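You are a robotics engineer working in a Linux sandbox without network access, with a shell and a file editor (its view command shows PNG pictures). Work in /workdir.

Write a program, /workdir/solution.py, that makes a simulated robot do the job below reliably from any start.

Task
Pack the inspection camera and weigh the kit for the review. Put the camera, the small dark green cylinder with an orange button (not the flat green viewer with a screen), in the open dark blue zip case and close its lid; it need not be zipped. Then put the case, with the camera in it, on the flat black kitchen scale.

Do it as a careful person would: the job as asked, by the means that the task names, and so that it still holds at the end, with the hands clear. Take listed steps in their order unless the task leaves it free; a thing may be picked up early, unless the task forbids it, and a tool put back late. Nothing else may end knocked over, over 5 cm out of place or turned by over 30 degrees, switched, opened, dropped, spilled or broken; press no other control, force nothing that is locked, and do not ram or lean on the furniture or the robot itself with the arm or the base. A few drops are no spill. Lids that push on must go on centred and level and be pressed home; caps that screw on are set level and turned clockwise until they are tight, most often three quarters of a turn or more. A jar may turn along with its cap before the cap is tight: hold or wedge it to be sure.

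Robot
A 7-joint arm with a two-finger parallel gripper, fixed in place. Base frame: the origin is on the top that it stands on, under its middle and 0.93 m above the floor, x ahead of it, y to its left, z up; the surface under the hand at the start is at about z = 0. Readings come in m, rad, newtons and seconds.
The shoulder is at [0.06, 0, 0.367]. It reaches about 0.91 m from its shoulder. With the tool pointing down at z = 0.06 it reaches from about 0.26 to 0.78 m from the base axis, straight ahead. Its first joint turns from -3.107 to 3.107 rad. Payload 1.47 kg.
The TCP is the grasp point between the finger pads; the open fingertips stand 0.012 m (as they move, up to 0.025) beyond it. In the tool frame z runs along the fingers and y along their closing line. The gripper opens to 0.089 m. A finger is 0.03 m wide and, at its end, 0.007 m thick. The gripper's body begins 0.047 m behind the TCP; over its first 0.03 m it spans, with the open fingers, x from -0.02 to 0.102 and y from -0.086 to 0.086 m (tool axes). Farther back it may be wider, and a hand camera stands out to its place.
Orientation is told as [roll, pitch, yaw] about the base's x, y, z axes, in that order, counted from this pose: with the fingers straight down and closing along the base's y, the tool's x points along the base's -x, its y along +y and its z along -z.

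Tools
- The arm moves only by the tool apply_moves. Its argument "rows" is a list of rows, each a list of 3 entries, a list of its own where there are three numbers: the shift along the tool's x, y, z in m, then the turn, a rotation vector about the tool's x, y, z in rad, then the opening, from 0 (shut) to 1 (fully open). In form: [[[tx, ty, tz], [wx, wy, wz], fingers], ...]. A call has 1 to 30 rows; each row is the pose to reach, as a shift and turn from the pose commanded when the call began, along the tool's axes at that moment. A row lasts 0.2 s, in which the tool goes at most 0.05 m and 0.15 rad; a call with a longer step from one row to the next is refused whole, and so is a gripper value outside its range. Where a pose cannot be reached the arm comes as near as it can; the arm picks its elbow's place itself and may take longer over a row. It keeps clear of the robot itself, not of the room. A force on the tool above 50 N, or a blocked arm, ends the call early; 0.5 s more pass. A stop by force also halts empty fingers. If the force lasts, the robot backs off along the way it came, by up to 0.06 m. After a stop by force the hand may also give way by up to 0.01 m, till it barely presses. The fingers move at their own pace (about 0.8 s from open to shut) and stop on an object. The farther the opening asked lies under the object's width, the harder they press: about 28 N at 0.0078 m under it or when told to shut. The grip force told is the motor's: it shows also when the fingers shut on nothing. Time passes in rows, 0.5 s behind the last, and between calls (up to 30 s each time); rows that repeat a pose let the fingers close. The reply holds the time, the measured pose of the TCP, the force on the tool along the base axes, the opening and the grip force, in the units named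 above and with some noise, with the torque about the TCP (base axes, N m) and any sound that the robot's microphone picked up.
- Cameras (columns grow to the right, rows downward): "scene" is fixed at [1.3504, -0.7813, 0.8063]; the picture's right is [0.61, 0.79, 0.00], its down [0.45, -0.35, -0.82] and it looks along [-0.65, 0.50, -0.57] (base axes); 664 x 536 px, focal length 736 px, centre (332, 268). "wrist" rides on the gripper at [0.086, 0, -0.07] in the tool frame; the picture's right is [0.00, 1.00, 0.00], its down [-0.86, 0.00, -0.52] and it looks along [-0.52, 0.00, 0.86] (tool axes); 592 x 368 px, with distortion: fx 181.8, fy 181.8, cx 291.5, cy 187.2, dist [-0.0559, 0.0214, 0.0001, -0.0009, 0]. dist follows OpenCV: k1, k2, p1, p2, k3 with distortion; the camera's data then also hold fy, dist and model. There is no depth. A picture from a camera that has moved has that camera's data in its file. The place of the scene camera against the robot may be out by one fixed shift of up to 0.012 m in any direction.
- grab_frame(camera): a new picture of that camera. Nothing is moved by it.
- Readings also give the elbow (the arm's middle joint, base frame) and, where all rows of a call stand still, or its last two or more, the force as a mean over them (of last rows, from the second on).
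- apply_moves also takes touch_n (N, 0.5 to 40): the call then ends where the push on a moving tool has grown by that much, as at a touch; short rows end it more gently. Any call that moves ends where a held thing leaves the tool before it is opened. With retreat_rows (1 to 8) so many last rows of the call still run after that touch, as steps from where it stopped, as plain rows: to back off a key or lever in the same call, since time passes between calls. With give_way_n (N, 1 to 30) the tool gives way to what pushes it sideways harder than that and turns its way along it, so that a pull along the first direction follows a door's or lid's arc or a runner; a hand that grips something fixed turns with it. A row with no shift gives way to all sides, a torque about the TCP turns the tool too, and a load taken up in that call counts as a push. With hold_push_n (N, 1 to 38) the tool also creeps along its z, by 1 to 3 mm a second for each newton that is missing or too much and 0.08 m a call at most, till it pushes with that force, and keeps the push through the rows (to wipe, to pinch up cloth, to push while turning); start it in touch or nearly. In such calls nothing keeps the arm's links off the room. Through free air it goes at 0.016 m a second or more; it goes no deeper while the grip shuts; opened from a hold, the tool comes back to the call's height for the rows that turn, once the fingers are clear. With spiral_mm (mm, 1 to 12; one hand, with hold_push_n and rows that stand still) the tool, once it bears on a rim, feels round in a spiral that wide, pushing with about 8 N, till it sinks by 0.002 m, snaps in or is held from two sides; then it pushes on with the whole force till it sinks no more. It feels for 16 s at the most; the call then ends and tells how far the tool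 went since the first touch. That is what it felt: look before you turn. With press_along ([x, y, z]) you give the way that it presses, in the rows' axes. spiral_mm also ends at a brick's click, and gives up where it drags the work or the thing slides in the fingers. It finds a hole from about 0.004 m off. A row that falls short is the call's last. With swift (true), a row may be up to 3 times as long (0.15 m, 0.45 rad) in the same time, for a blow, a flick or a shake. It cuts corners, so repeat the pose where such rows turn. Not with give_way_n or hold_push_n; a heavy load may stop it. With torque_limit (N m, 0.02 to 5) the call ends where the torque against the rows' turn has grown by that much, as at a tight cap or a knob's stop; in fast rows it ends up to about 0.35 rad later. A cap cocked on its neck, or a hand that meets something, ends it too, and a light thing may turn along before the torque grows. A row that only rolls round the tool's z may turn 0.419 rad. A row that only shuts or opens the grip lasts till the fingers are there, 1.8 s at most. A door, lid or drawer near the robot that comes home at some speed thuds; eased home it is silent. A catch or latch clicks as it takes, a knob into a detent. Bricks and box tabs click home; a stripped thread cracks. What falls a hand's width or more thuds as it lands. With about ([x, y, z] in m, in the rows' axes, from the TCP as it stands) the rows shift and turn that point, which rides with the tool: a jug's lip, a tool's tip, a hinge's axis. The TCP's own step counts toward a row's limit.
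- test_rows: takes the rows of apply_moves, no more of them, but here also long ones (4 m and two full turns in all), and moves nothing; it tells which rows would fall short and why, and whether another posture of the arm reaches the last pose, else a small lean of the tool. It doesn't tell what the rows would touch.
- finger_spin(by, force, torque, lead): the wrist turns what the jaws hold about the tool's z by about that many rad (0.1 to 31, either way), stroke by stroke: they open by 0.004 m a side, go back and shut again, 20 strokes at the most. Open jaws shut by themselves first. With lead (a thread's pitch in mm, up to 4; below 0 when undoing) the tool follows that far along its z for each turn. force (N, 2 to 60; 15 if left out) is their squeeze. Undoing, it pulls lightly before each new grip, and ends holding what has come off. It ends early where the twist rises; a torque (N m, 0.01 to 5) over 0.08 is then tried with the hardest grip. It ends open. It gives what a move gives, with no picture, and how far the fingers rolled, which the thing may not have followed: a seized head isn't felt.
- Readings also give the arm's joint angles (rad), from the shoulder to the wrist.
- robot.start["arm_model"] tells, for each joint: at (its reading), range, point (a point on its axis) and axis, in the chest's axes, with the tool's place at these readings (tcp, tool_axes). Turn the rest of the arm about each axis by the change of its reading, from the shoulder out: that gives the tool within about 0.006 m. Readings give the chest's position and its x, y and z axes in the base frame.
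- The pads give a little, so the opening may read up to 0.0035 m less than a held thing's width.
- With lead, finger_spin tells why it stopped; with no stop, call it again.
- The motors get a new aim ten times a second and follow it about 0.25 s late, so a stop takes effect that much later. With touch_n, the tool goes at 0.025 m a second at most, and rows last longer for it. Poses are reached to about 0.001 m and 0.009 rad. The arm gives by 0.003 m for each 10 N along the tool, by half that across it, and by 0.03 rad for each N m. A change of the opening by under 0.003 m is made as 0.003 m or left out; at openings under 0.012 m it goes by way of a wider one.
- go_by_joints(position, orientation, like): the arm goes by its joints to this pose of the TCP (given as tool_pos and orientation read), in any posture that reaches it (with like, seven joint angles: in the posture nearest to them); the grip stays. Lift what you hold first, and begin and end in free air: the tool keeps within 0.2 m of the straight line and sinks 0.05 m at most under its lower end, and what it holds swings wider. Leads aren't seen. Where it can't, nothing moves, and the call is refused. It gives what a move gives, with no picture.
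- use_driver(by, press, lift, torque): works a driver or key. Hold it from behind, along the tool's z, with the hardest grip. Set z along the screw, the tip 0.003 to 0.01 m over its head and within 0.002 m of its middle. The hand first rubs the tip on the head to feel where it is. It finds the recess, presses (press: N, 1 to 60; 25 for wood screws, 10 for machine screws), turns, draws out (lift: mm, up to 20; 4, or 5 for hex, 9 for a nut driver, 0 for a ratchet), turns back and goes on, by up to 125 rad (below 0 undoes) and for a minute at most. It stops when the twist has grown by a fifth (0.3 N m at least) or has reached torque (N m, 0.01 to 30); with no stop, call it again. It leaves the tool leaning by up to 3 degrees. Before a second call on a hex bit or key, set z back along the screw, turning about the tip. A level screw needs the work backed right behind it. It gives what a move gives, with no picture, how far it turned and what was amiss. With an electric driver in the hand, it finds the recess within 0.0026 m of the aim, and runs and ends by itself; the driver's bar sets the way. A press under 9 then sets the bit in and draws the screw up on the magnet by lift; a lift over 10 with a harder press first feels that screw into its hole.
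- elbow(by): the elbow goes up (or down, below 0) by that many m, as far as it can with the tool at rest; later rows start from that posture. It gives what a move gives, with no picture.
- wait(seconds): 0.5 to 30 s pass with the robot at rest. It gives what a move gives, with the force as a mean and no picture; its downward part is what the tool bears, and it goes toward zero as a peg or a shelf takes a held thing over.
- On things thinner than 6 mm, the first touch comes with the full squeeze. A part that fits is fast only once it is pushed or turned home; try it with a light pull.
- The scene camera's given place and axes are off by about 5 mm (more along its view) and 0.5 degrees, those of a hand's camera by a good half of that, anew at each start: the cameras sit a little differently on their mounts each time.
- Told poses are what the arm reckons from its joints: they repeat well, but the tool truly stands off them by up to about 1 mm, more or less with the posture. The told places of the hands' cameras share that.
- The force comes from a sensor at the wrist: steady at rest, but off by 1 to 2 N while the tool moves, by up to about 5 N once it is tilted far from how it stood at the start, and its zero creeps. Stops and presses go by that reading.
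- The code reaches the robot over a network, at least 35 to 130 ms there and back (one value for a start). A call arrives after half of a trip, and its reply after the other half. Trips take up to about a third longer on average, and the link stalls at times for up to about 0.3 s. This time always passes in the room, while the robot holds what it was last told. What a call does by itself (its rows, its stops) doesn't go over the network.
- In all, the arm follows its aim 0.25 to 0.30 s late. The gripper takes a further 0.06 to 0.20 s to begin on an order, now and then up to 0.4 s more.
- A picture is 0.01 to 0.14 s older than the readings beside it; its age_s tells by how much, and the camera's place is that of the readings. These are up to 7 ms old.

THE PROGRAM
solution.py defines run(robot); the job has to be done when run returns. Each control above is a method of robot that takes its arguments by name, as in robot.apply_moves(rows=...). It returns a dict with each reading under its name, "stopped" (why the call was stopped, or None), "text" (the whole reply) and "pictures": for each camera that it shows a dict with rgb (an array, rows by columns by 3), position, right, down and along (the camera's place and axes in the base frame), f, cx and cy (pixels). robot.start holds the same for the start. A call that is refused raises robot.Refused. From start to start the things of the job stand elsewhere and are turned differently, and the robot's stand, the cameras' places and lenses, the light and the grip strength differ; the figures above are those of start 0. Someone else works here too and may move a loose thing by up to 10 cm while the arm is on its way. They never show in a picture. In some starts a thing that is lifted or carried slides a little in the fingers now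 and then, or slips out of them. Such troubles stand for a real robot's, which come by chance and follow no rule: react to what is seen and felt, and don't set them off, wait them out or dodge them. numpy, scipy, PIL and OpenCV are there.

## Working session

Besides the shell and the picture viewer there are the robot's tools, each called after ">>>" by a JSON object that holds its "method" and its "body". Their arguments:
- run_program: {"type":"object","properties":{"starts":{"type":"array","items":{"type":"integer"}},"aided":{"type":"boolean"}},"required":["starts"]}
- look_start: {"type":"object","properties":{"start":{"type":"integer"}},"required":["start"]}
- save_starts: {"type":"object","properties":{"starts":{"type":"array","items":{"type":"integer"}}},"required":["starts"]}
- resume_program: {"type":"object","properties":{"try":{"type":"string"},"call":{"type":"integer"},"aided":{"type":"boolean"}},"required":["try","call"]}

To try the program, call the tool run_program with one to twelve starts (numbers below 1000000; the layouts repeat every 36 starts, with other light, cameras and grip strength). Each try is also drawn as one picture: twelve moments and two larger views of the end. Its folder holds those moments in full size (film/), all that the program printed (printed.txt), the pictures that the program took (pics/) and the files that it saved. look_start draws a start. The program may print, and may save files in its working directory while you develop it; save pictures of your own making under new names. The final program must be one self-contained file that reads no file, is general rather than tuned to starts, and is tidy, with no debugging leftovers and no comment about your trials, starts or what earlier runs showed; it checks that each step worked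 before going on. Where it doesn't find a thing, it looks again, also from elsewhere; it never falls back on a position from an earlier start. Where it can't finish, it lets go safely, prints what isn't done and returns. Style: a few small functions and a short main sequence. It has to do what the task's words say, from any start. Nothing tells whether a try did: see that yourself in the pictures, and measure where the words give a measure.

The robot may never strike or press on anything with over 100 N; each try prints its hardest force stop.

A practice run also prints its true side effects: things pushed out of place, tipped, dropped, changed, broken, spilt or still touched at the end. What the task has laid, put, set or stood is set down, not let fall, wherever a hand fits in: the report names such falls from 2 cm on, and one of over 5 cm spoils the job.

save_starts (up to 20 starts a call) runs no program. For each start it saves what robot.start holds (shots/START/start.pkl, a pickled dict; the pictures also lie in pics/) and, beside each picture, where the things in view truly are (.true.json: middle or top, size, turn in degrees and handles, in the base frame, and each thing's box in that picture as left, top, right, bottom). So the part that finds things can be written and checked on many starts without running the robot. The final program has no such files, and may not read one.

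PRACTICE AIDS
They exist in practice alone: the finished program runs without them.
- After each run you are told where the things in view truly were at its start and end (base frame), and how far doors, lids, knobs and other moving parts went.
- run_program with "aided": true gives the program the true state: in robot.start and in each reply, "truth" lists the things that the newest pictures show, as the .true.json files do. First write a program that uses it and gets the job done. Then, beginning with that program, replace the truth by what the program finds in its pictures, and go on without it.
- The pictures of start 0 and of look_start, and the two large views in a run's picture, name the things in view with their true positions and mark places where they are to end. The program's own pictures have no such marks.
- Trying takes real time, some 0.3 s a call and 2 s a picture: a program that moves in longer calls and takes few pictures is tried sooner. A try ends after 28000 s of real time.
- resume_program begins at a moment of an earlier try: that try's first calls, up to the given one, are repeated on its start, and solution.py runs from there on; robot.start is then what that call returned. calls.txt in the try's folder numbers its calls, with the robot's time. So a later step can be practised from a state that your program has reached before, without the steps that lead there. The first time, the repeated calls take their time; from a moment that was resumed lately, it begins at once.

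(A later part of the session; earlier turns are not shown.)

```bash
cd /workdir; cat > dev/base.py <<'E'
import numpy as np, cv2, pickle, time
from scipy.spatial.transform import Rotation as Rot
DOWN = np.diag([-1.0, 1.0, -1.0])
UP = np.array([0, 0, 1.0])
def rotv(v): return Rot.from_rotvec(v).as_matrix()
def heading(a): return np.array([np.cos(a), np.sin(a), 0.0])
class Arm:
    def __init__(s, robot):
        s.robot = robot; s.r = robot.start; s.grip = min(1, s.r['opening']/0.0888); s.n=0; s.log=[]
    @property
    def p(s): return np.array(s.r['tool_pos'])
    @property
    def R(s): return Rot.from_euler('xyz', s.r['orientation']).as_matrix() @ DOWN
    def rows(s, path, step, turn):
        p0, R0 = s.p, s.R; p, R = p0, R0; out = []
        for q, Q in path:
            w = Rot.from_matrix(R.T @ Q).as_rotvec()
            n = int(max(1, np.ceil(np.linalg.norm(q - p) / step), np.ceil(np.linalg.norm(w) / turn)))
            for k in range(1, n + 1):
                out.append((p + (q - p) * k / n, R @ rotv(w * k / n)))
            p, R = np.array(q), Q
        return out
    def move(s, path, grip=None, step=0.04, turn=0.12, **kw):
        if grip is not None: s.grip = grip
        poses = s.rows(path, step, turn)
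        for i in range(0, len(poses), 30):
            p0, R0 = s.p, s.R
            rows = [[(R0.T @ (q - p0)).tolist(), Rot.from_matrix(R0.T @ Q).as_rotvec().tolist(), s.grip] for q, Q in poses[i:i + 30]]
            s.r = s.robot.apply_moves(rows=rows, **kw)
            if s.r['stopped']: break
        print('move', np.round(path[-1][0], 4), '->', s.r['tool_pos'], s.r['orientation'], 'F', s.r['wrist_force'], 'open', s.r['opening'], s.r['grasp_force'], s.r['stopped'], 'q', s.r['joint angles'])
        return s.r['stopped']
    def jaws(s, g):
        s.grip = g
        s.r = s.robot.apply_moves(rows=[[[0, 0, 0], [0, 0, 0], g]])
        print('jaws', g, s.r['opening'], s.r['grasp_force'], s.r['wrist_force'], s.r['stopped'])
    def look(s, cam='wrist'):
        r = s.robot.grab_frame(camera=cam)
        s.log.append(r); pickle.dump(s.log, open('log.pkl', 'wb'))
        return r
def tool(yaw, lean=np.zeros(3)):
    return rotv(lean) @ rotv(UP * yaw) @ DOWN
def truth(r, name):
    t = r['truth']
    if isinstance(t, dict): t = sum([v['things'] if isinstance(v, dict) else v for v in t.values() if isinstance(v,(dict,list))], [])
    for x in t:
        if x['name'] == name: return x
E
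cat dev/base.py > solution.py; cat >> solution.py <<'E'
def run(robot):
    a = Arm(robot)
    print(type(robot.start['truth']), str(robot.start['truth'])[:300])
    t=time.time()
    a.move([(np.array([0.45, -0.1, 0.3]), tool(0))]); print(a.r['text'], a.r.keys(), a.r['pictures'].keys(), time.time()-t)
    r=a.look(); print(r['text'], r.keys(), time.time()-t)
    for g in (1, 0.75, 0.5, 0.3, 0):
        a.move([(np.array([0.40, -0.22, 0.04]), tool(0))], grip=g); a.jaws(g)
        a.look()
        a.move([(np.array([0.40, -0.22, 0.0]), tool(0))], touch_n=3, step=0.004)
    print(a.r['text'])
    a.move([(np.array([0.40, -0.22, 0.2]), tool(0))], grip=1)
    for p,l in (((0.45,-0.0,0.3),0.3),((0.62,-0.05,0.25),0.3),((0.72,-0.05,0.2),0.0),((0.6,-0.35,0.25),0.3)):
        a.move([(np.array(p), tool(0,np.array([0,l,0])))]); a.look()
    a.look('scene')
E
```

```text
(no output)
```

>>> {"method": "run_program", "body": {"starts": [0], "aided": true}}

```text
start 0: the program ran to its end; ended at 36 s after 32 calls; force stops 0; side effects: none; picture: runs/003_start0/film.png
truly, at the start (base frame, m): inspection camera middle [0.395, 0.058, 0.013], turned -37.0 degrees; zip case middle [0.77, -0.068, 0.01], turned -40.0 degrees; zip case lid middle [0.713, -0.021, 0.052], turned to 115.0 degrees (shut 0.0, open 178.0); kitchen scale middle [0.649, -0.428, 0.009], turned 28.0 degrees; cradle plug middle [0.474, -0.219, 0.011], turned 135.0 degrees; power bank middle [0.527, -0.272, 0.011], turned 135.0 degrees; cradle lead middle [0.483, -0.146, 0.003]; charging cradle middle [0.58, -0.177, 0.014], turned -45.0 degrees; viewer still button middle [0.315, -0.061, 0.019], slid to -0.0 (shut 0.0, open 0.002); viewer power button middle [0.335, -0.041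, 0.019], slid to -0.0 (shut 0.0, open 0.002); white charging lead middle [0.565, -0.456, 0.015]; quick start card middle [0.516, -0.474, 0.0], turned -45.0 degrees; small white plug middle [0.517, -0.486, 0.004], turned -5.0 degrees; camera viewer middle [0.29, -0.014, 0.009], turned -50.0 degrees; lid pocket cord middle [0.687, -0.059, 0.054]; big white plug middle [0.53, -0.495, 0.004], turned -45.0 degrees
truly, at the end (base frame, m): inspection camera middle [0.395, 0.058, 0.013], turned -37.0 degrees; zip case middle [0.77, -0.068, 0.01], turned -40.0 degrees; zip case lid middle [0.713, -0.021, 0.052], turned to 115.0 degrees (shut 0.0, open 178.0); kitchen scale middle [0.649, -0.428, 0.009], turned 28.0 degrees; power bank middle [0.527, -0.272, 0.011], turned 135.0 degrees; charging cradle middle [0.58, -0.177, 0.014], turned -45.0 degrees; camera box dust flap middle [0.845, -0.34, 0.092], turned to 88.8 degrees (shut 0.0, open 140.0); camera box inner flap middle [0.826, -0.327, 0.047], turned to 93.0 degrees (shut 0.0, open 150.0); cradle plug middle [0.474, -0.219, 0.011], turned 135.0 degrees; white charging lead middle [0.565, -0.456, 0.015]; lid pocket cord middle [0.687, -0.059, 0.054]; camera box end flap middle [0.843, -0.365, 0.048], turned to 90.0 degrees (shut 0.0, open 160.0); case zip middle [0.772, -0.141, 0.018], slid to 0.0 (shut 0.104, open 0.0); kitchen scale tare button middle [0.724, -0.465, 0.019], slid to -0.0 (shut 0.0, open 0.002); lid pocket cord middle [0.695, -0.049, 0.054]; user guide leaflet middle [0.802, -0.203, 0.001], its own corners [[0.716, -0.213, 0.0], [0.726, -0.223, 0.001], [0.83, -0.129, 0.001], [0.82, -0.119, 0.0]], 57% lying open
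truly, parts that move: zip case lid turns from 0 (shut) to 178 (open) degrees: 115 at the start, 115 to 115 on the way, 115 at the end; viewer still button slides from 0 (shut) to 2 (open) mm: -0 at the start, -0 to -0 on the way, -0 at the end; viewer power button slides from 0 (shut) to 2 (open) mm: -0 at the start, -0 to -0 on the way, -0 at the end; camera light button slides from 0 (shut) to 2 (open) mm: -0 at the start, -0 to -0 on the way, -0 at the end; camera power button slides from 0 (shut) to 2 (open) mm: -0 at the start, -0 to -0 on the way, -0 at the end; stick tip section slides from 0 (shut) to 218 (open) mm: 0 at the start, 0 to 0 on the way, 0 at the end; case zip slides from 104 (shut) to 0 (open) mm: 0 at the start, 0 to 0 on the way, 0 at the end; microphone turns from 0 (shut) to 25 (open) degrees: 0 at the start, 0 to 0 on the way, 0 at the end
0.271, 0.55, -0.215, 2.412, 0.532, 0.22, 2.169]
move [ 0.4  -0.22  0.04] -> [0.3997, -0.2198, 0.04] [0.0, -0.001, 0.005] F [0.0, 0.2, -0.2] open 0.0267 0.0 None q [-0.234, 0.496, -0.258, 2.435, 0.504, 0.255, 2.185]
jaws 0.3 0.0267 0.1 [0.0, 0.2, -0.2] None
move [ 0.4  -0.22  0.  ] -> [0.3996, -0.2197, 0.0251] [0.0, 0.0, 0.007] F [-0.2, 0.2, 0.5] open 0.0267 0.0 stopped in row 6: the force on the tool changed by as much as was asked; the commanded pose now lies on the row's line, as far along as the tool got q [-0.265, 0.545, -0.218, 2.416, 0.536, 0.223, 2.155]
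move [ 0.4  -0.22  0.04] -> [0.4, -0.2201, 0.0399] [0.002, 0.0, -0.007] F [0.1, 0.3, 0.2] open 0.0 22.6 None q [-0.223, 0.497, -0.267, 2.429, 0.511, 0.262, 2.192]
jaws 0 0.0 22.7 [0.2, 0.2, 0.1] None
move [ 0.4  -0.22  0.  ] -> [0.4003, -0.2202, 0.0244] [0.002, 0.0, -0.007] F [-0.5, 0.5, 0.3] open 0.0 22.6 stopped in row 6: the force on the tool changed by as much as was asked; the commanded pose now lies on the row's line, as far along as the tool got q [-0.258, 0.55, -0.225, 2.41, 0.548, 0.227, 2.161]
time: 24.6
tool_pos: [0.4003, -0.2202, 0.0244]
orientation: [0.002, 0.0, -0.007]
wrist_force: [-0.5, 0.5, 0.3]
moment: [-0.02, -0.04, 0.01]
opening: 0.0
grasp_force: 22.6
joint angles: [-0.258, 0.55, -0.225, 2.41, 0.548, 0.227, 2.161]
elbow: [0.2471, -0.0612, 0.5901]
joints allow a turn about the tool's z of: [1.396, -6.283]
chest position: [0.0002, -0.0, 0.3672]
chest axes: [[1.0, 0.0, 0.0], [0.0, 1.0, 0.0], [0.0, 0.0, 1.0]]
stopped in row 6: the force on the tool changed by as much as was asked; the commanded pose now lies on the row's line, as far along as the tool got
move [ 0.4  -0.22  0.2 ] -> [0.3997, -0.2195, 0.2002] [-0.009, -0.001, 0.0] F [0.0, 0.4, -0.1] open 0.0888 0.1 None q [0.056, -0.017, -0.627, 2.463, -0.026, 0.688, 2.588]
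move [ 0.45 -0.    0.3 ] -> [0.4493, 0.0, 0.3003] [0.003, 0.295, 0.007] F [0.5, 0.2, 0.4] open 0.0888 0.1 None q [-1.651, -0.435, 1.496, 2.072, 0.374, 1.426, 2.794]
move [ 0.62 -0.05  0.25] -> [0.6195, -0.0498, 0.2491] [0.002, 0.306, -0.002] F [0.3, -0.2, -0.1] open 0.0888 0.1 None q [-2.602, -0.897, 2.128, 1.297, 0.618, 1.616, 2.698]
move [ 0.72 -0.05  0.2 ] -> [0.7196, -0.0508, 0.2004] [0.002, 0.003, -0.003] F [0.1, 0.2, 0.0] open 0.0888 0.1 None q [-2.684, -1.025, 2.203, 1.201, 0.803, 1.288, 2.698]
move [ 0.6  -0.35  0.25] -> [0.6269, -0.2834, 0.2388] [-0.005, 0.228, 0.0] F [0.4, 0.6, 0.0] open 0.0888 0.1 None q [-3.058, -1.335, 1.606, 0.899, 1.187, 1.84, 2.285]
```

```bash
cd /workdir; ls runs/003_start0 runs/003_start0/pics; head -c 4500 runs/003_start0/printed.txt; head -20 runs/003_start0/calls.txt
```

```text
runs/003_start0:
calls.txt
film
film.png
log.pkl
pics
printed.txt
solution.py

runs/003_start0/pics:
000_scene.json
000_scene.png
000_wrist.json
000_wrist.png
002_wrist.json
002_wrist.png
005_wrist.json
005_wrist.png
010_wrist.json
010_wrist.png
015_wrist.json
015_wrist.png
020_wrist.json
020_wrist.png
024_wrist.json
024_wrist.png
030_wrist.json
030_wrist.png
032_wrist.json
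032_wrist.png
034_wrist.json
034_wrist.png
037_wrist.json
037_wrist.png
038_scene.json
038_scene.png
<class 'list'> [{'name': 'inspection camera', 'centre': [0.395, 0.058, 0.013], 'size': [0.026, 0.026, 0.078], 'yaw': -37.0, 'tilt': 90, 'foot_top_z': [0.0, 0.026], 'handles': [[0.39, 0.062, 0.013]]}, {'name': 'zip case', 'centre': [0.77, -0.068, 0.01], 'size': [0.083, 0.148, 0.019], 'yaw': -40.0, 'tilt': 0, 'foot_
move [ 0.45 -0.1   0.3 ] -> [0.4494, -0.1, 0.3005] [-0.002, -0.002, 0.0] F [-0.1, 0.2, -0.4] open 0.0888 0.2 None q [0.112, -0.208, -0.346, 2.33, -0.086, 1.007, 2.96]
time: 1.4
tool_pos: [0.4494, -0.1, 0.3005]
orientation: [-0.002, -0.002, 0.0]
wrist_force: [-0.1, 0.2, -0.4]
moment: [-0.02, -0.02, 0.0]
opening: 0.0888
grasp_force: 0.2
joint angles: [0.112, -0.208, -0.346, 2.33, -0.086, 1.007, 2.96]
elbow: [0.0501, -0.019, 0.6642]
joints allow a turn about the tool's z of: [0.0, -6.283]
chest position: [0.0002, -0.0, 0.3672]
chest axes: [[1.0, 0.0, 0.0], [0.0, 1.0, 0.0], [0.0, 0.0, 1.0]] dict_keys(['stopped', 'text', 'time', 'tool_pos', 'orientation', 'wrist_force', 'moment', 'opening', 'grasp_force', 'joint angles', 'elbow', "joints allow a turn about the tool's z of", 'chest position', 'chest axes', 'truth', 'pictures']) dict_keys([]) 1.275796890258789
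taken dict_keys(['stopped', 'text', 'taken', 'truth', 'pictures']) 2.4645495414733887
move [ 0.4  -0.22  0.04] -> [0.3997, -0.2197, 0.0388] [0.003, 0.002, 0.001] F [-0.1, 0.0, -0.2] open 0.0888 0.2 None q [-0.255, 0.496, -0.241, 2.431, 0.473, 0.255, 2.211]
jaws 1 0.0888 0.1 [-0.2, 0.2, -0.2] None
move [ 0.4  -0.22  0.  ] -> [0.401, -0.2204, 0.0122] [0.002, 0.002, 0.001] F [-0.5, 0.9, 1.2] open 0.0888 0.0 stopped in row 9: the force on the tool changed by as much as was asked; the commanded pose now lies on the row's line, as far along as the tool got q [-0.309, 0.586, -0.175, 2.396, 0.525, 0.194, 2.166]
move [ 0.4  -0.22  0.04] -> [0.3989, -0.2196, 0.0402] [0.002, 0.002, 0.001] F [0.1, -0.1, -0.3] open 0.0668 0.1 None q [-0.243, 0.492, -0.251, 2.436, 0.485, 0.257, 2.203]
jaws 0.75 0.0668 0.1 [-0.2, 0.0, -0.3] None
move [ 0.4  -0.22  0.  ] -> [0.3992, -0.2199, 0.0195] [0.0, 0.0, 0.002] F [-0.3, 0.3, 0.9] open 0.0668 0.5 stopped in row 7: the force on the tool changed by as much as was asked; the commanded pose now lies on the row's line, as far along as the tool got q [-0.29, 0.56, -0.197, 2.41, 0.529, 0.208, 2.164]
move [ 0.4  -0.22  0.04] -> [0.4002, -0.2197, 0.0396] [0.0, 0.0, -0.004] F [0.2, 0.2, -0.3] open 0.044 0.1 None q [-0.236, 0.497, -0.257, 2.431, 0.497, 0.257, 2.201]
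jaws 0.5 0.044 0.0 [0.2, 0.1, -0.2] None
move [ 0.4  -0.22  0.  ] -> [0.4004, -0.22, 0.0237] [0.0, 0.0, -0.004] F [-0.2, 0.1, 0.7] open 0.044 0.1 stopped in row 6: the force on the tool changed by as much as was asked; the commanded pose now lies on the row's line, as far along as the tool got q [-0.271, 0.55, -0.215, 2.412, 0.532, 0.22, 2.169]
move [ 0.4  -0.22  0.04] -> [0.3997, -0.2198, 0.04] [0.0, -0.001, 0.005] F [0.0, 0.2, -0.2] open 0.0267 0.0 None q [-0.234, 0.496, -0.258, 2.435, 0.504, 0.255, 2.185]
jaws 0.3 0.0267 0.1 [0.0, 0.2, -0.2] None
move [ 0.4  -0.22  0.  ] -> [0.3996, -0.2197, 0.0251] [0.0, 0.0, 0.007] F [-0.2, 0.2, 0.5] open 0.0267 0.0 stopped in row 6: the force on the tool changed by as much as was asked; the commanded pose now lies on the row's line, as far along as the tool got q [-0.265, 0.545, -0.218, 2.416, 0.536, 0.223, 2.155]
move [ 0.4  -0.22  0.04] -> [0.4, -0.2201, 0.0399] [0.002, 0.0, -0.007] F [0.1, 0.3, 0.2] open 0.0 22.6 None q [-0.223, 0.497, -0.267, 2.429, 0.511, 0.262, 2.192]
jaws 0 0.0 22.7 [0.2, 0.2, 0.1] None
move [ 0.4  -0.22  0.  ] -> [0.4003, -0.2202, 0.0244] [0.002, 0.0, -0.007] F [-0.5, 0.5, 0.3] open 0.0 22.6 stopped in row 6: the force on the tool changed by as much as was asked; the commanded pose now lies on the row's line, as far along as the tool got q [-0.258, 0.55, -0.225, 2.41, 0.548, 0.227, 2.161]
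time: 24.6
tool_pos: [0.4003, -0.2202, 0.0244]
orientation: [0.002, 0.0, -0.007]
wrist_force: [-0.5, 0.5, 0.3]
moment: [-0.02, -0.04, 0.01]
opening: 0.0
grasp_force: 22.6
joint angles: [-0.258, 0.55, -0.225, 2.41, 0.548, 0.227, 2.161]
elbow: [0.2471, -0.0612, 0.5901]
joints allow a turn about the tool's z of: [1.396, -6.283]
chest position: [0.0002, -0.0, 0.3672]
chest axes: [[1.0, 0.0, 0.0], [0.0, 1.0, 0.0], [0.0, 0.0, 1.0]]
stopped in row 6: the force on the tool changed by as much as was asked; the commanded pose now lies on the row's line, as far along as the tool got
move [ 0.4  -0.22  0.2 ] -> [0.3997, -0.2195, 0.2002] [-0.009, -01 1.4 s apply_moves
2 1.6 s grab_frame
3 4.1 s apply_moves
4 5.0 s apply_moves
5 5.1 s grab_frame
6 7.5 s apply_moves
7 8.9 s apply_moves
8 9.8 s apply_moves
9 9.9 s grab_frame
10 12.0 s apply_moves
11 13.4 s apply_moves
12 14.3 s apply_moves
13 14.4 s grab_frame
14 16.3 s apply_moves
15 17.7 s apply_moves
16 18.5 s apply_moves
17 18.6 s grab_frame
18 20.4 s apply_moves
19 21.8 s apply_moves
20 22.7 s apply_moves
```

View /workdir/runs/003_start0/film.png

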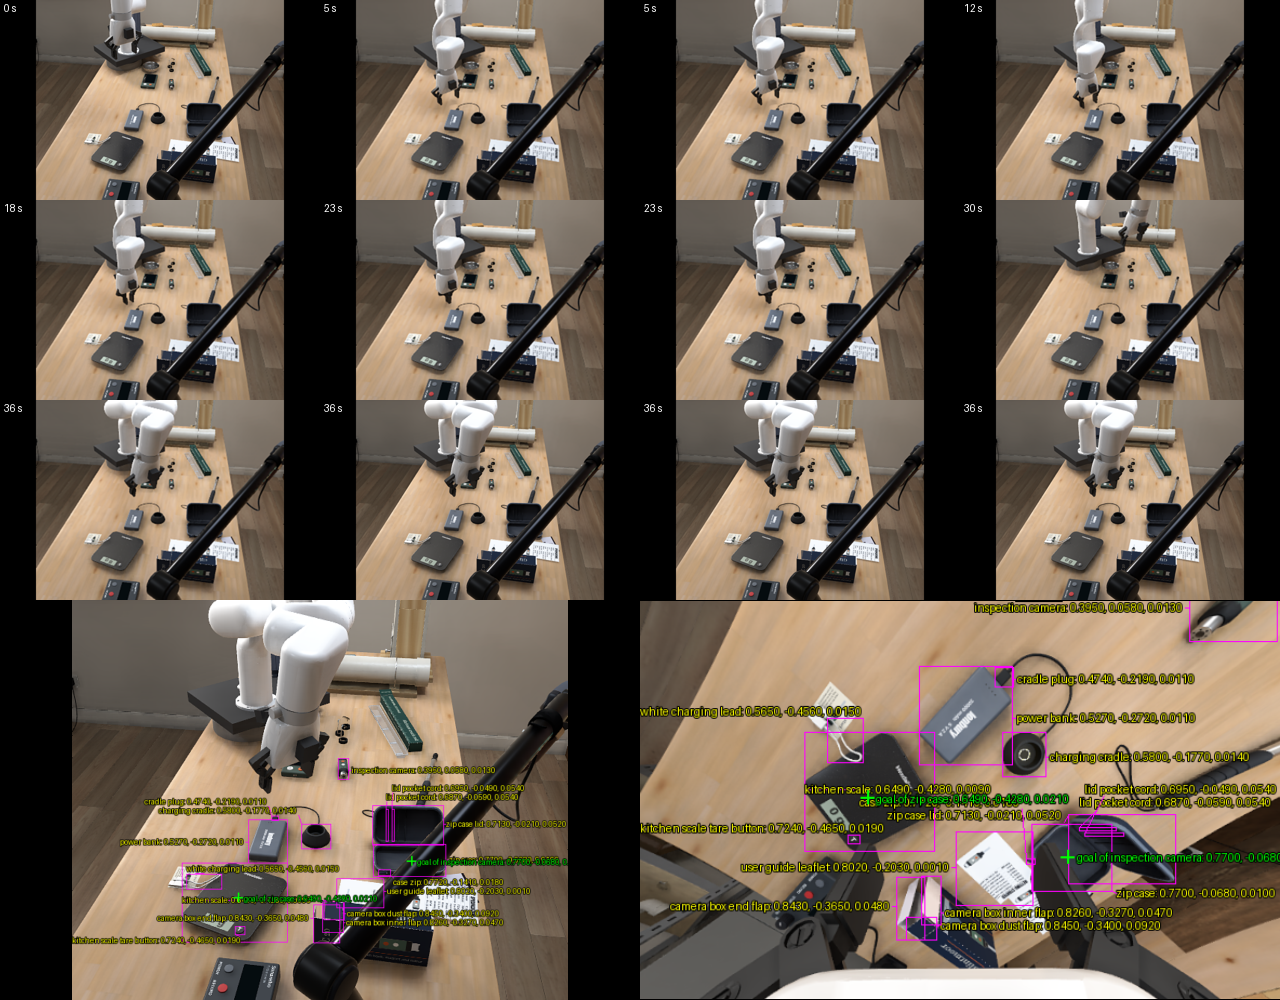

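```bash
cd /workdir; cat > dev/hand.py <<'E'
import pickle, numpy as np, cv2
from scipy.spatial.transform import Rotation as Rot
out=[]
for i,plane in ((6,'x'),(19,'x'),(13,'x'),(15,'y')):
    s=pickle.load(open(f'shots/{i}/start.pkl','rb')); p=s['pictures']['scene']
    R=Rot.from_euler('xyz',s['orientation']).as_matrix()@np.diag([-1.,1,-1]); t=np.array(s['tool_pos'])
    a,b=np.meshgrid(np.arange(-0.12,0.14,0.0006),np.arange(-0.30,0.04,0.0006))
    L=np.stack([a,0*a,b] if plane=='x' else [0*a,a,b],-1)
    W=L@R.T+t-p['position']
    z=W@p['along']; u=W@p['right']/z*p['f']+p['cx']; v=W@p['down']/z*p['f']+p['cy']
    im=cv2.remap(p['rgb'][...,::-1],u.astype('f4'),v.astype('f4'),cv2.INTER_CUBIC)
    im=(255*(im/255.)**0.7).astype(np.uint8)
    for k in np.arange(-0.1,0.14,0.05): cv2.line(im,(int((k+0.12)/0.0006),0),(int((k+0.12)/0.0006),600),(0,255,0),1)
    for k in np.arange(-0.3,0.04,0.05): cv2.line(im,(0,int((k+0.3)/0.0006)),(600,int((k+0.3)/0.0006)),(0,255,0),1)
    print(i,((t-p['position'])@R).round(2))
    out.append(im)
cv2.imwrite('dev/a.png',np.hstack(out))
E
python3 dev/hand.py
```

```text
6 [-0.41  0.58  0.45]
19 [-0.31  0.64  0.51]
13 [-0.38  0.62  0.36]
15 [0.68 0.03 0.46]
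```

View /workdir/dev/a.png

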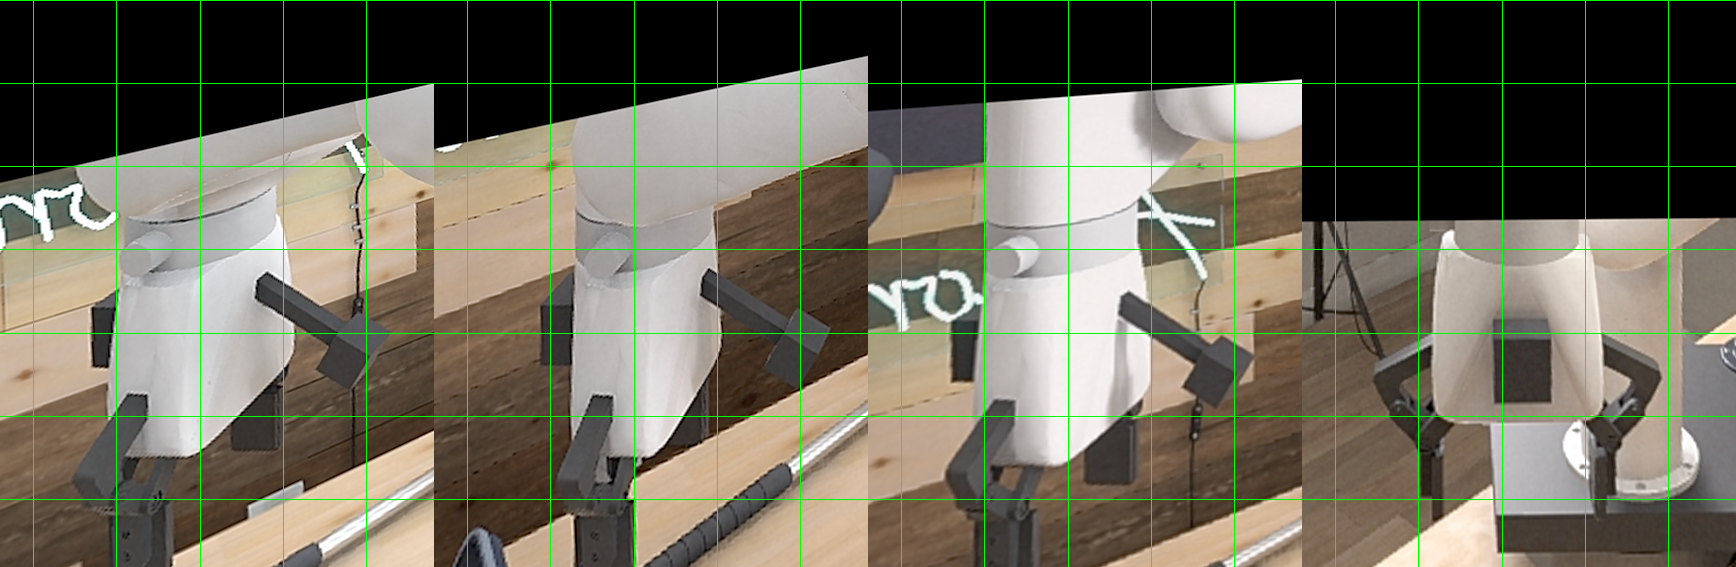

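```bash
cd /workdir; cat > dev/motion.py <<'E'
import itertools

import cv2
import numpy as np
from scipy.spatial.transform import Rotation

DEG = np.pi / 180
FULL_OPEN = 0.0888
CASE_HALF = np.array([0.0415, 0.074])
CASE_CORNER = 0.024
SHELL = 0.019
HINGE = np.array([-0.0426, 0.0, 0.02])
SCALE_HALF = np.array([0.075, 0.09])
SCALE_TOP = 0.018
CAMERA_RADIUS = 0.013


def shift(x=0.0, y=0.0, z=0.0):
    pose = np.eye(4)
    pose[:3, 3] = x, y, z
    return pose


def turn(axis, angle):
    pose = np.eye(4)
    pose[:3, :3] = cv2.Rodrigues(np.asarray(axis, float) * angle)[0]
    return pose


X, Y, Z = np.eye(3)
DOWN = turn(Y, np.pi)


def flat(x, y, yaw, z=0.0):
    return shift(x, y, z) @ turn(Z, yaw)


def apply(pose, points):
    return np.asarray(points) @ pose[:3, :3].T + pose[:3, 3]


def rotvec(matrix):
    return Rotation.from_matrix(matrix[:3, :3]).as_rotvec()


def aim(yaw, pitch=0.0, roll=0.0):
    return turn(Z, yaw) @ turn(X, roll) @ turn(Y, pitch) @ DOWN


def lid_frame(angle):
    return shift(*HINGE) @ turn(Y, -angle) @ shift(-HINGE[0])


def tip_length(opening):
    return np.interp(opening, [0, 0.027, 0.044, 0.067, 0.089], [0.0244, 0.025, 0.0237, 0.0195, 0.012])


def hand_balls(opening):
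    tip, half = tip_length(opening), opening / 2
    balls = [(0.093, 0, -0.082, 0.022), (-0.04, 0, -0.12, 0.028), (0, 0, -0.13, 0.048),
             (0, 0, -0.19, 0.045), (0, 0, -0.25, 0.05)]
    for side in (-1, 1):
        balls += [(x, side * (half + 0.0035), tip - back, 0.0035)
                  for x in (-0.0115, 0.0115) for back in (0.0035, 0.012, 0.02, 0.028)]
        balls += [(0, side * (half + 0.01), tip - 0.045, 0.016), (0, side * (half + 0.027), tip - 0.08, 0.016),
                  (0, side * 0.028, -0.08, 0.025)]
    balls = np.array(balls)
    return balls[:, :3], balls[:, 3]


def gap_to_shell(frame, centres, radii):
    local = apply(np.linalg.inv(frame), centres)
    side = np.linalg.norm(np.maximum(np.abs(local[:, :2]) - CASE_HALF + CASE_CORNER, 0), axis=1) - CASE_CORNER
    face = np.abs(local[:, 2] - SHELL / 2) - SHELL / 2
    outside = np.hypot(np.maximum(side, 0), np.maximum(face, 0))
    return np.min(outside + np.minimum(np.maximum(side, face), 0) - radii)


def overhang(pose, opening):
    centres, radii = hand_balls(opening)
    centres = apply(pose, centres)
    return max(0.0, np.max(np.minimum(np.hypot(*centres[:, :2].T) + radii - 0.77, centres[:, 2] + radii - 0.16)))


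class Arm:
    def __init__(self, robot):
        self.robot, self.now, self.grip = robot, robot.start, 1.0
        model = robot.start["arm_model"]
        self.at, self.limits = np.array(model["at"]), np.array(model["range"])
        chest = np.array(robot.start["chest position"])
        self.points, self.axes = np.array(model["point"]) + chest, np.array(model["axis"])
        self.home = shift(*(model["tcp"] + chest))
        self.home[:3, :3] = np.array(model["tool_axes"]).T

    @property
    def pose(self):
        pose = shift(*self.now["tool_pos"])
        pose[:3, :3] = Rotation.from_euler("xyz", self.now["orientation"]).as_matrix()
        return pose @ DOWN

    def forward(self, joints):
        chain, points, axes = np.eye(4), [], []
        for point, axis, angle in zip(self.points, self.axes, joints - self.at):
            points.append(apply(chain, point))
            axes.append(chain[:3, :3] @ axis)
            chain = chain @ shift(*point) @ turn(axis, angle) @ shift(*-point)
        pose = chain @ self.home
        return pose, np.hstack([np.cross(axes, pose[:3, 3] - points), axes]).T

    def inverse(self, pose, seed=None):
        if seed is None:
            bearing = np.arctan2(pose[1, 3], pose[0, 3] - self.points[0, 0])
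            spin = (bearing - np.arctan2(pose[1, 1], pose[0, 1]) + 2.5 * np.pi) % (2 * np.pi) - np.pi
            seed = [bearing, 0.6, 0, 1.7, 0, 0.9, spin]
        joints = np.array(seed, float)
        for _ in range(30):
            reached, jacobian = self.forward(joints)
            error = np.r_[pose[:3, 3] - reached[:3, 3], rotvec(pose @ np.linalg.inv(reached))]
            if np.linalg.norm(error) < 1e-3:
                free = np.all(np.abs(joints[:, None] - self.limits) > 0.2) and np.all(joints == np.clip(joints, *self.limits.T))
                return joints if free and joints[3] > 0.7 else None
            jacobian[:, 2] *= 0.2
            step = jacobian.T @ np.linalg.solve(jacobian @ jacobian.T + 1e-4 * np.eye(6), error)
            step[2] *= 0.2
            joints += step * min(1, 0.5 / np.abs(step).max())
        return None

    def reaches(self, poses, joints=None):
        for pose in poses:
            joints = self.inverse(pose, joints)
            if joints is None:
                return False
        return True

    def move(self, *poses, step=0.04, **stops):
        path, last = [], self.pose
        for pose in poses:
            way, spin = pose[:3, 3] - last[:3, 3], rotvec(pose @ np.linalg.inv(last))
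            count = int(max(np.linalg.norm(way) / step, np.linalg.norm(spin) / 0.11)) + 1
            for share in np.arange(1, count + 1) / count:
                between = turn(spin, share) @ last
                between[:3, 3] = last[:3, 3] + share * way
                path.append(between)
            last = pose
        for first in range(0, len(path), 30):
            steps = np.linalg.inv(self.pose) @ np.array(path[first:first + 30])
            rows = [[s[:3, 3].tolist(), rotvec(s).tolist(), self.grip] for s in steps]
            self.now = self.robot.apply_moves(rows=rows, **stops)
            self.log('move', poses[-1])
            if self.now["stopped"]:
                break
        return self.now["stopped"]

    def log(self, what, pose):
        r = self.now
        print(f"{r['time']:.1f}", what, 'err', np.round(1000 * (self.pose[:3, 3] - pose[:3, 3]), 1), r['tool_pos'], 'F', r['wrist_force'], 'M', r['moment'], 'open', r['opening'], r['grasp_force'], 'q', np.round(r['joint angles'], 2), (r['stopped'] or '')[:150], [l for l in r['text'].split('\n') if 'sound' in l or 'heard' in l])

    def jaws(self, opening):
        self.grip = float(np.clip(opening / FULL_OPEN, 0, 1))
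        self.now = self.robot.apply_moves(rows=[[[0, 0, 0], [0, 0, 0], self.grip]])
        self.log('jaws', self.pose)
        return self.now["opening"]

    def swing(self, pose):
        joints = self.inverse(pose)
        angles = Rotation.from_matrix((pose @ DOWN)[:3, :3]).as_euler("xyz")
        self.now = self.robot.go_by_joints(position=pose[:3, 3].tolist(), orientation=angles.tolist(), like=joints.tolist())
        self.log('swing', pose)


def drawn_in(pose, height=0.2, radius=0.62):
    pose = pose.copy()
    pose[:2, 3] *= min(1, radius / np.hypot(*pose[:2, 3]))
    pose[2, 3] = max(pose[2, 3], height)
    return pose


def raised(pose, height):
    return shift(z=max(0, height - pose[2, 3])) @ pose
E
cat > dev/aided.py <<'E'

import pickle
LOG=[]; T={}
def look(arm, tag, cam='wrist'):
    r = arm.robot.grab_frame(camera=cam)
    for x in r['truth']: T[x['name']] = x
    LOG.append(dict(tag=tag, pic=r['pictures'][cam], cam=cam, truth=r['truth'], known=dict(T), pose=arm.pose, opening=arm.now['opening']))
    pickle.dump(LOG, open('log.pkl','wb'))
    print('  look', tag, [(x['name'], x['centre'], x.get('yaw', x.get('now'))) for x in r['truth'] if x['name'] in ('inspection camera','zip case','zip case lid','kitchen scale')])
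def tf(n):
    x=T[n]; return flat(x['centre'][0], x['centre'][1], x['yaw']*DEG)

def first_feasible(arm, options):
    for cost, poses, *rest in sorted(options, key=lambda o: o[0]):
        if arm.reaches(poses):
            print('plan', round(cost,3), rest)
            return (poses, *rest)
    raise RuntimeError('no plan')

def travel(arm, pose):
    arm.move(raised(arm.pose, 0.14), drawn_in(arm.pose))
    arm.swing(drawn_in(pose))
    arm.move(raised(pose, 0.14), pose)

def plan_drop(arm, case, lid, pitches):
    options = []
    for yaw, pitch, roll, along in itertools.product((90, -90), pitches, (0, -10, 10), (0, -0.012, 0.012)):
        pose = case @ shift(0.003, along, 0.005 + CAMERA_RADIUS) @ aim(yaw * DEG, pitch * DEG, roll * DEG) @ shift(z=-0.018)
        poses = [pose @ shift(z=-0.08), pose]
        centres, radii = hand_balls(0.04)
        gap = min(gap_to_shell(case @ lid_frame(lid), apply(p, centres), radii) for p in poses)
        cost = abs(pitch) / 10 + abs(roll) / 4 + abs(along) * 100 + 100 * sum(overhang(p, 0.04) for p in poses) + 500 * max(0, 0.008 - gap)
        options.append((cost, poses, pitch, yaw, roll, along, round(gap,3)))
    return first_feasible(arm, options)

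def lid_push(case, lid, lean, along):
    centres, radii = hand_balls(0)
    poses = []
    for angle in np.linspace(lid, 0, 9):
        frame = case @ lid_frame(angle)
        pose = case @ lean
        pose[:3, 3] = apply(frame, [0.02, along, SHELL]) - pose[:3, 2] * tip_length(0)
        for _ in range(8):
            pose[:3, 3] += frame[:3, 2] * max(0, -gap_to_shell(frame, apply(pose, centres), radii))
        poses.append(pose)
    return poses

def plan_shut(arm, case, lid):
    options = []
    leans = [(0, 0)] + list(itertools.product((15, 30, 45), range(0, 360, 45)))
    for (pitch, way), along in itertools.product(leans, (0, -0.035, 0.035)):
        for spin in ((0,) if pitch else (90, -90)):
            lean = aim((way + spin) * DEG, pitch * DEG)
            arc = lid_push(case, lid, lean, along)
            behind = shift(*(-0.015 * case[:3, 0])) @ arc[0]
            poses = [shift(z=0.05) @ behind, behind] + arc
            cost = pitch / 10 + abs(along) * 30 + 200 * max(overhang(p, 0) for p in poses) + (pitch / 10) * max(0, -np.cos(way * DEG)) * 0 + 100 * max(0, arc[0][2,3] - 0.1)
            options.append((cost, poses, pitch, way, spin, along))
    return first_feasible(arm, options)

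def plan_grip(arm, case):
    options = []
    for yaw, pitch, along in itertools.product((90, -90), (0, 10, 20, 30), (0, -0.015, 0.015)):
        pose = case @ shift(0, along, 0.004 + 0.015 * np.sin(pitch * DEG)) @ aim(yaw * DEG, pitch * DEG) @ shift(z=-0.016)
        poses = [pose @ shift(z=-0.08), pose]
        cost = abs(pitch) / 10 + abs(along) * 150 + 100 * sum(overhang(p, FULL_OPEN) for p in poses)
        options.append((cost, poses, pitch, yaw, along))
    return first_feasible(arm, options)

def run(robot):
    arm = Arm(robot)
    for x in robot.start['truth']: T[x['name']] = x
    for x, y in ((0.6, -0.3), (0.6, 0.0), (0.45, 0.05)):
        arm.swing(shift(x, y, 0.24) @ aim(np.pi + np.arctan2(y, x), 25 * DEG)); look(arm, 'survey')
    case, lid = tf('zip case'), T['zip case lid']['now'] * DEG
    poses, pitch, *_ = plan_drop(arm, case, lid, (0, 10, 20, 30))
    cam = tf('inspection camera')
    options = []
    for yaw in (0, 180):
        pose = cam @ shift(-0.004, 0, CAMERA_RADIUS) @ aim(yaw * DEG, pitch * DEG) @ shift(z=-0.018)
        options.append((pose[:2, 2] @ pose[:2, 3], [pose @ shift(z=-0.08), pose], yaw))
    (hover, grasp), _ = first_feasible(arm, options)
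    arm.jaws(0.055)
    arm.swing(raised(hover, 0.15)); arm.move(hover); look(arm, 'cam hover')
    arm.move(grasp, touch_n=4); look(arm, 'cam at')
    arm.jaws(0)
    arm.move(hover); look(arm, 'cam held')
    travel(arm, poses[0]); look(arm, 'drop hover')
    case, lid = tf('zip case'), T['zip case lid']['now'] * DEG
    poses, *_ = plan_drop(arm, case, lid, (pitch,))
    arm.move(poses[0])
    arm.move(shift(z=-0.008) @ poses[1], touch_n=3); look(arm, 'drop at')
    arm.jaws(0.04)
    arm.move(poses[0]); arm.jaws(1); look(arm, 'dropped'); look(arm, 'dropped', 'scene')
    case, lid = tf('zip case'), T['zip case lid']['now'] * DEG
    poses, *_ = plan_shut(arm, case, lid)
    arm.jaws(0)
    travel(arm, poses[0]); look(arm, 'shut hover')
    for k in (1, 3, 5, 7, 9):
        arm.move(*poses[k:k + 2], step=0.008, touch_n=8); look(arm, 'shutting', 'scene')
    arm.move(shift(z=-0.01) @ poses[-1], step=0.003, touch_n=4); look(arm, 'shut', 'scene')
    arm.move(shift(z=0.06) @ arm.pose); arm.jaws(1); look(arm, 'shut'); 
    case = tf('zip case')
    (hover, grasp), *_ = plan_grip(arm, case)
    travel(arm, hover); look(arm, 'grip hover')
    case = tf('zip case')
    (hover, grasp), *_ = plan_grip(arm, case)
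    arm.move(grasp @ shift(z=-0.042)); look(arm, 'grip near')
    arm.move(grasp, step=0.004, touch_n=4); look(arm, 'grip at')
    arm.jaws(0); look(arm, 'gripped')
    held = np.linalg.inv(case) @ arm.pose
    arm.move(shift(z=0.045) @ arm.pose, step=0.015); look(arm, 'lifted'); look(arm, 'lifted', 'scene')
    scale = tf('kitchen scale')
    options = []
    for yaw in (0, 90, 180, 270):
        goal = scale @ flat(0, 0, yaw * DEG, SCALE_TOP)
        spin = rotvec(goal @ np.linalg.inv(case))[2]
        path = [flat(*(case[:2, 3] + s * (goal[:2, 3] - case[:2, 3])), np.arctan2(case[1, 0], case[0, 0]) + s * spin, 0.045) @ held for s in np.linspace(0, 1, 6)]
        options.append((abs(spin) + (yaw % 180 == 0) * 3, path + [goal @ held], yaw))
    path, _ = first_feasible(arm, options)
    arm.move(*path[:-1], step=0.025); look(arm, 'over scale')
    arm.move(shift(z=-0.01) @ path[-1], step=0.004, touch_n=4); look(arm, 'on scale')
    arm.jaws(1)
    arm.move(arm.pose @ shift(z=-0.04), step=0.01); arm.move(arm.pose @ shift(z=-0.08)); look(arm, 'end'); look(arm, 'end', 'scene')
E
cat dev/motion.py dev/aided.py > solution.py
python3 - <<'E'
import sys,pickle; sys.path.insert(0,'/workdir')
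from solution import *
class R: pass
r=R(); r.start=pickle.load(open('/workdir/shots/3/start.pkl','rb'))
a=Arm(r); print(a.forward(np.array(r.start['joint angles']))[0].round(3), a.pose.round(3))
print(a.forward(np.array([-2.602, -0.897, 2.128, 1.297, 0.618, 1.616, 2.698]))[0].round(3))
import time
for c in ((0.77,-0.068,-40),(0.734,-0.033,-40),(0.669,-0.029,-140),(0.672,-0.121,53),(0.728,-0.043,137),(0.747,0.114,-142)):
    case=flat(c[0],c[1],c[2]*DEG); print(c); t=time.time()
    p=plan_drop(a,case,115*DEG,(0,10,20,30)); print(a.inverse(p[0][1]).round(2))
    p=plan_shut(a,case,115*DEG); print(a.inverse(p[0][1]).round(2), max(overhang(x,0) for x in p[0]))
    p=plan_grip(a,case); print(a.inverse(p[0][1]).round(2),time.time()-t)
E
```

```text
[[-1.     0.003 -0.     0.453]
 [ 0.003  1.     0.     0.282]
 [ 0.     0.    -1.     0.284]
 [ 0.     0.     0.     1.   ]] [[-1.     0.     0.     0.453]
 [ 0.     1.     0.     0.282]
 [-0.     0.    -1.     0.284]
 [ 0.     0.     0.     1.   ]]
[[-0.954  0.001 -0.301  0.619]
 [ 0.     1.     0.002 -0.049]
 [ 0.301  0.001 -0.954  0.249]
 [ 0.     0.     0.     1.   ]]
(0.77, -0.068, -40)
plan 6.58 [30, -90, 0, 0, np.float64(0.009)]
[-0.24  1.15  0.05  1.21  0.72  0.65 -1.65]
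plan 8.181 [45, 225, 0, -0.035]
[-0.45  0.85  0.41  2.25  0.07 -0.67 -0.45] 0.013155984696520795
plan 6.18 [30, -90, 0]
[-0.23  1.16  0.06  1.22  0.73  0.64 -1.66] 0.23293137550354004
(0.734, -0.033, -40)
plan 3.083 [20, -90, 0, 0, np.float64(0.011)]
[-0.14  1.02  0.04  1.42  0.51  0.56 -1.41]
plan 3.391 [0, 0, 90, -0.035]
[0.03 0.66 0.   1.86 0.   0.62 2.3 ] 0.01170737749051487
plan 2.845 [20, -90, 0]
[-0.14  1.04  0.04  1.42  0.51  0.54 -1.42] 0.2312016487121582
(0.669, -0.029, -140)
plan 0.0 [0, 90, 0, 0, np.float64(0.013)]
[-0.05  0.9   0.    1.59  0.    0.65 -2.32]
plan 5.725 [45, 270, 0, -0.035]
[ 0.35  1.01 -0.07  1.42 -1.13  0.75  2.08] 0.0008760350043466314
plan 0.0 [0, 90, 0]
[-0.05  0.94  0.    1.57  0.    0.63 -2.32] 0.23533034324645996
(0.672, -0.121, 53)
plan 0.0 [0, -90, 0, 0, np.float64(0.013)]
[-0.19  0.95  0.    1.49  0.    0.7  -2.69]
plan 1.05 [0, 0, 90, 0.035]
[-0.37  0.64 -0.    1.91  0.    0.59  0.28] 0.0
plan 0.0 [0, -90, 0]
[-0.2   0.98  0.    1.49  0.    0.67 -2.69] 0.22709345817565918
(0.728, -0.043, 137)
plan 1.837 [0, -90, 0, 0.012, np.float64(0.013)]
[-0.08  1.07  0.    1.26  0.    0.81  2.25]
plan 18.596 [45, 90, 0, 0.035]
[-0.42  1.27  0.05  0.94  0.95  0.88 -1.85] 0.06523133374554146
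plan 2.0 [20, 90, 0]
[-0.15  1.02  0.04  1.46  0.53  0.51 -1.4 ] 0.22843027114868164
(0.747, 0.114, -142)
plan 4.359 [10, -90, -10, 0, np.float64(0.019)]
[ 0.18  1.04 -0.01  1.4  -0.14  0.47  1.22]
plan 23.46 [30, 315, 0, -0.035]
[ 0.34  1.38 -0.03  0.76 -0.38  0.56  0.74] 0.09705226115549773
plan 4.434 [30, -90, 0]
[ 0.31  1.13 -0.05  1.26 -0.73  0.69  1.77] 0.2721841335296631
```

>>> {"method": "run_program", "body": {"starts": [6], "aided": true}}

```text
start 6: the program ran to its end; ended at 87 s after 69 calls; force stops 0; side effects: none; picture: runs/004_start6/film.png
truly, at the start (base frame, m): inspection camera middle [0.36, 0.093, 0.013], turned -37.0 degrees; zip case middle [0.669, -0.029, 0.01], turned -140.0 degrees; zip case lid middle [0.725, 0.019, 0.052], turned to 115.0 degrees (shut 0.0, open 178.0); kitchen scale middle [0.648, -0.343, 0.009], turned 129.0 degrees; cradle lead middle [0.448, -0.11, 0.003]; case zip middle [0.596, -0.018, 0.018], slid to 0.0 (shut 0.104, open 0.0); camera light button middle [0.36, 0.093, 0.026], slid to -0.0 (shut 0.0, open 0.002); charging cradle middle [0.544, -0.141, 0.014], turned -45.0 degrees; camera power button middle [0.346, 0.104, 0.026], slid to -0.0 (shut 0.0, open 0.002); viewer power button middle [0.3, -0.006, 0.019], slid to -0.0 (shut 0.0, open 0.002); wrist cord middle [0.59, 0.052, 0.002]; cradle plug middle [0.438, -0.183, 0.011], turned 135.0 degrees; viewer still button middle [0.279, -0.026, 0.019], slid to -0.0 (shut 0.0, open 0.002); lid pocket cord middle [0.692, 0.051, 0.054]; lid pocket cord middle [0.7, 0.041, 0.054]; lid pocket cord middle [0.709, 0.031, 0.054]
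truly, at the end (base frame, m): zip case middle [0.65, -0.342, 0.028], turned -141.0 degrees; zip case lid middle [0.65, -0.342, 0.051], turned to 0.0 degrees (shut 0.0, open 178.0); kitchen scale middle [0.648, -0.343, 0.009], turned 129.0 degrees; case zip middle [0.578, -0.33, 0.036], slid to 0.0 (shut 0.104, open 0.0); kitchen scale tare button middle [0.671, -0.262, 0.019], slid to -0.0 (shut 0.0, open 0.002); camera box dust flap middle [0.81, -0.304, 0.092], turned to 88.8 degrees (shut 0.0, open 140.0); camera box inner flap middle [0.79, -0.291, 0.047], turned to 93.0 degrees (shut 0.0, open 150.0); camera box end flap middle [0.807, -0.329, 0.048], turned to 90.0 degrees (shut 0.0, open 160.0); white charging lead middle [0.531, -0.417, 0.002]; recorder power button middle [0.768, -0.496, 0.039], slid to -0.0 (shut 0.0, open 0.002); power bank middle [0.492, -0.237, 0.011], turned 135.0 degrees; big white plug middle [0.494, -0.459, 0.004], turned -140.0 degrees; quick start card middle [0.481, -0.438, 0.0], turned -45.0 degrees; small white plug middle [0.481, -0.451, 0.004], turned -139.0 degrees; record button middle [0.796, -0.524, 0.039], slid to -0.0 (shut 0.0, open 0.002); user guide leaflet middle [0.767, -0.167, 0.001], its own corners [[0.681, -0.177, 0.0], [0.691, -0.188, 0.001], [0.795, -0.094, 0.001], [0.785, -0.083, 0.0]], 57% lying open
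truly, parts that move: zip case lid turns from 0 (shut) to 178 (open) degrees: 115 at the start, -0 to 115 on the way, 0 at the end; case zip slides from 104 (shut) to 0 (open) mm: 0 at the start, 0 to 0 on the way, 0 at the end; camera light button slides from 0 (shut) to 2 (open) mm: -0 at the start, -0 to -0 on the way, -0 at the end; camera power button slides from 0 (shut) to 2 (open) mm: -0 at the start, -0 to -0 on the way, -0 at the end; viewer power button slides from 0 (shut) to 2 (open) mm: -0 at the start, -0 to -0 on the way, -0 at the end; viewer still button slides from 0 (shut) to 2 (open) mm: -0 at the start, -0 to -0 on the way, -0 at the end; kitchen scale tare button slides from 0 (shut) to 2 (open) mm: -0 at the start, -0 to -0 on the way, -0 at the end; camera box dust flap turns from 0 (shut) to 140 (open) degrees: 88.8 at the start, 88.8 to 88.8 on the way, 88.8 at the end
], -137.0), ('zip case lid', [0.665, -0.031, 0.033], 0.0), ('kitchen scale', [0.648, -0.343, 0.009], 129.0)]
75.5 jaws err [0. 0. 0.] [0.666, -0.031, 0.0207] F [0.1, -0.1, 0.1] M [-0.03, 0.05, 0.01] open 0.0832 28.1 q [-0.08  0.93  0.03  1.59 -0.04  0.62 -2.35]  []
  look gripped [('zip case', [0.666, -0.03, 0.01], -137.0), ('zip case lid', [0.666, -0.03, 0.034], 0.0), ('kitchen scale', [0.648, -0.343, 0.009], 129.0)]
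77.0 move err [-0.6  0.5 -0.5] [0.6654, -0.0305, 0.0652] F [0.1, -0.1, -1.3] M [0.01, 0.02, -0.01] open 0.0832 27.7 q [-0.06  0.83  0.01  1.62 -0.01  0.68 -2.37]  []
  look lifted [('zip case', [0.666, -0.03, 0.054], -137.0), ('zip case lid', [0.666, -0.03, 0.078], 0.0), ('kitchen scale', [0.648, -0.343, 0.009], 129.0)]
  look lifted [('zip case', [0.666, -0.03, 0.054], -137.0), ('zip case lid', [0.666, -0.03, 0.078], 0.0), ('kitchen scale', [0.648, -0.343, 0.009], 129.0)]
plan 0.07 [90]
81.2 move err [ 0.8 -0.4  0.7] [0.6498, -0.3435, 0.0664] F [0.1, -0.1, -1.1] M [0.01, 0.01, -0.01] open 0.0832 27.5 q [-0.52  1.09 -0.    1.12  0.01  0.92 -2.79]  []
  look over scale [('zip case', [0.651, -0.342, 0.055], -141.0), ('zip case lid', [0.65, -0.343, 0.079], -0.0), ('kitchen scale', [0.648, -0.343, 0.009], 129.0)]
83.7 move err [0.5 0.2 9.9] [0.6495, -0.3429, 0.0386] F [-0.3, 0.3, 0.1] M [0.0, 0.04, 0.0] open 0.0832 27.4 q [-0.53  1.15 -0.    1.09  0.    0.89 -2.78] stopped in row 9: the force on the tool changed by as much as was asked; the commanded pose now lies on the row's line, as far along as the tool got []
  look on scale [('zip case', [0.65, -0.342, 0.028], -141.0), ('zip case lid', [0.65, -0.342, 0.052], -0.0), ('kitchen scale', [0.648, -0.343, 0.009], 129.0)]
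84.8 jaws err [0. 0. 0.] [0.6495, -0.3429, 0.0386] F [-0.1, 0.0, -0.2] M [0.0, -0.01, -0.01] open 0.0888 0.0 q [-0.53  1.15 -0.    1.09  0.    0.89 -2.78]  []
86.2 move err [-0.1  0.2 -0.6] [0.6492, -0.3427, 0.078] F [0.0, 0.1, -0.4] M [0.0, 0.01, -0.01] open 0.0888 0.1 q [-0.53  1.07  0.    1.13 -0.    0.94 -2.78]  []
87.2 move err [-0.2  0.7 -1. ] [0.6486, -0.342, 0.157] F [-0.1, 0.0, -1.4] M [0.01, -0.01, -0.02] open 0.0888 0.0 q [-0.54  0.93  0.01  1.14 -0.01  1.07 -2.77]  []
  look end [('zip case', [0.65, -0.342, 0.028], -141.0), ('zip case lid', [0.65, -0.342, 0.051], 0.0), ('kitchen scale', [0.648, -0.343, 0.009], 129.0)]
  look end [('zip case', [0.65, -0.342, 0.028], -141.0), ('zip case lid', [0.65, -0.342, 0.051], 0.0), ('kitchen scale', [0.648, -0.343, 0.009], 129.0)]
```

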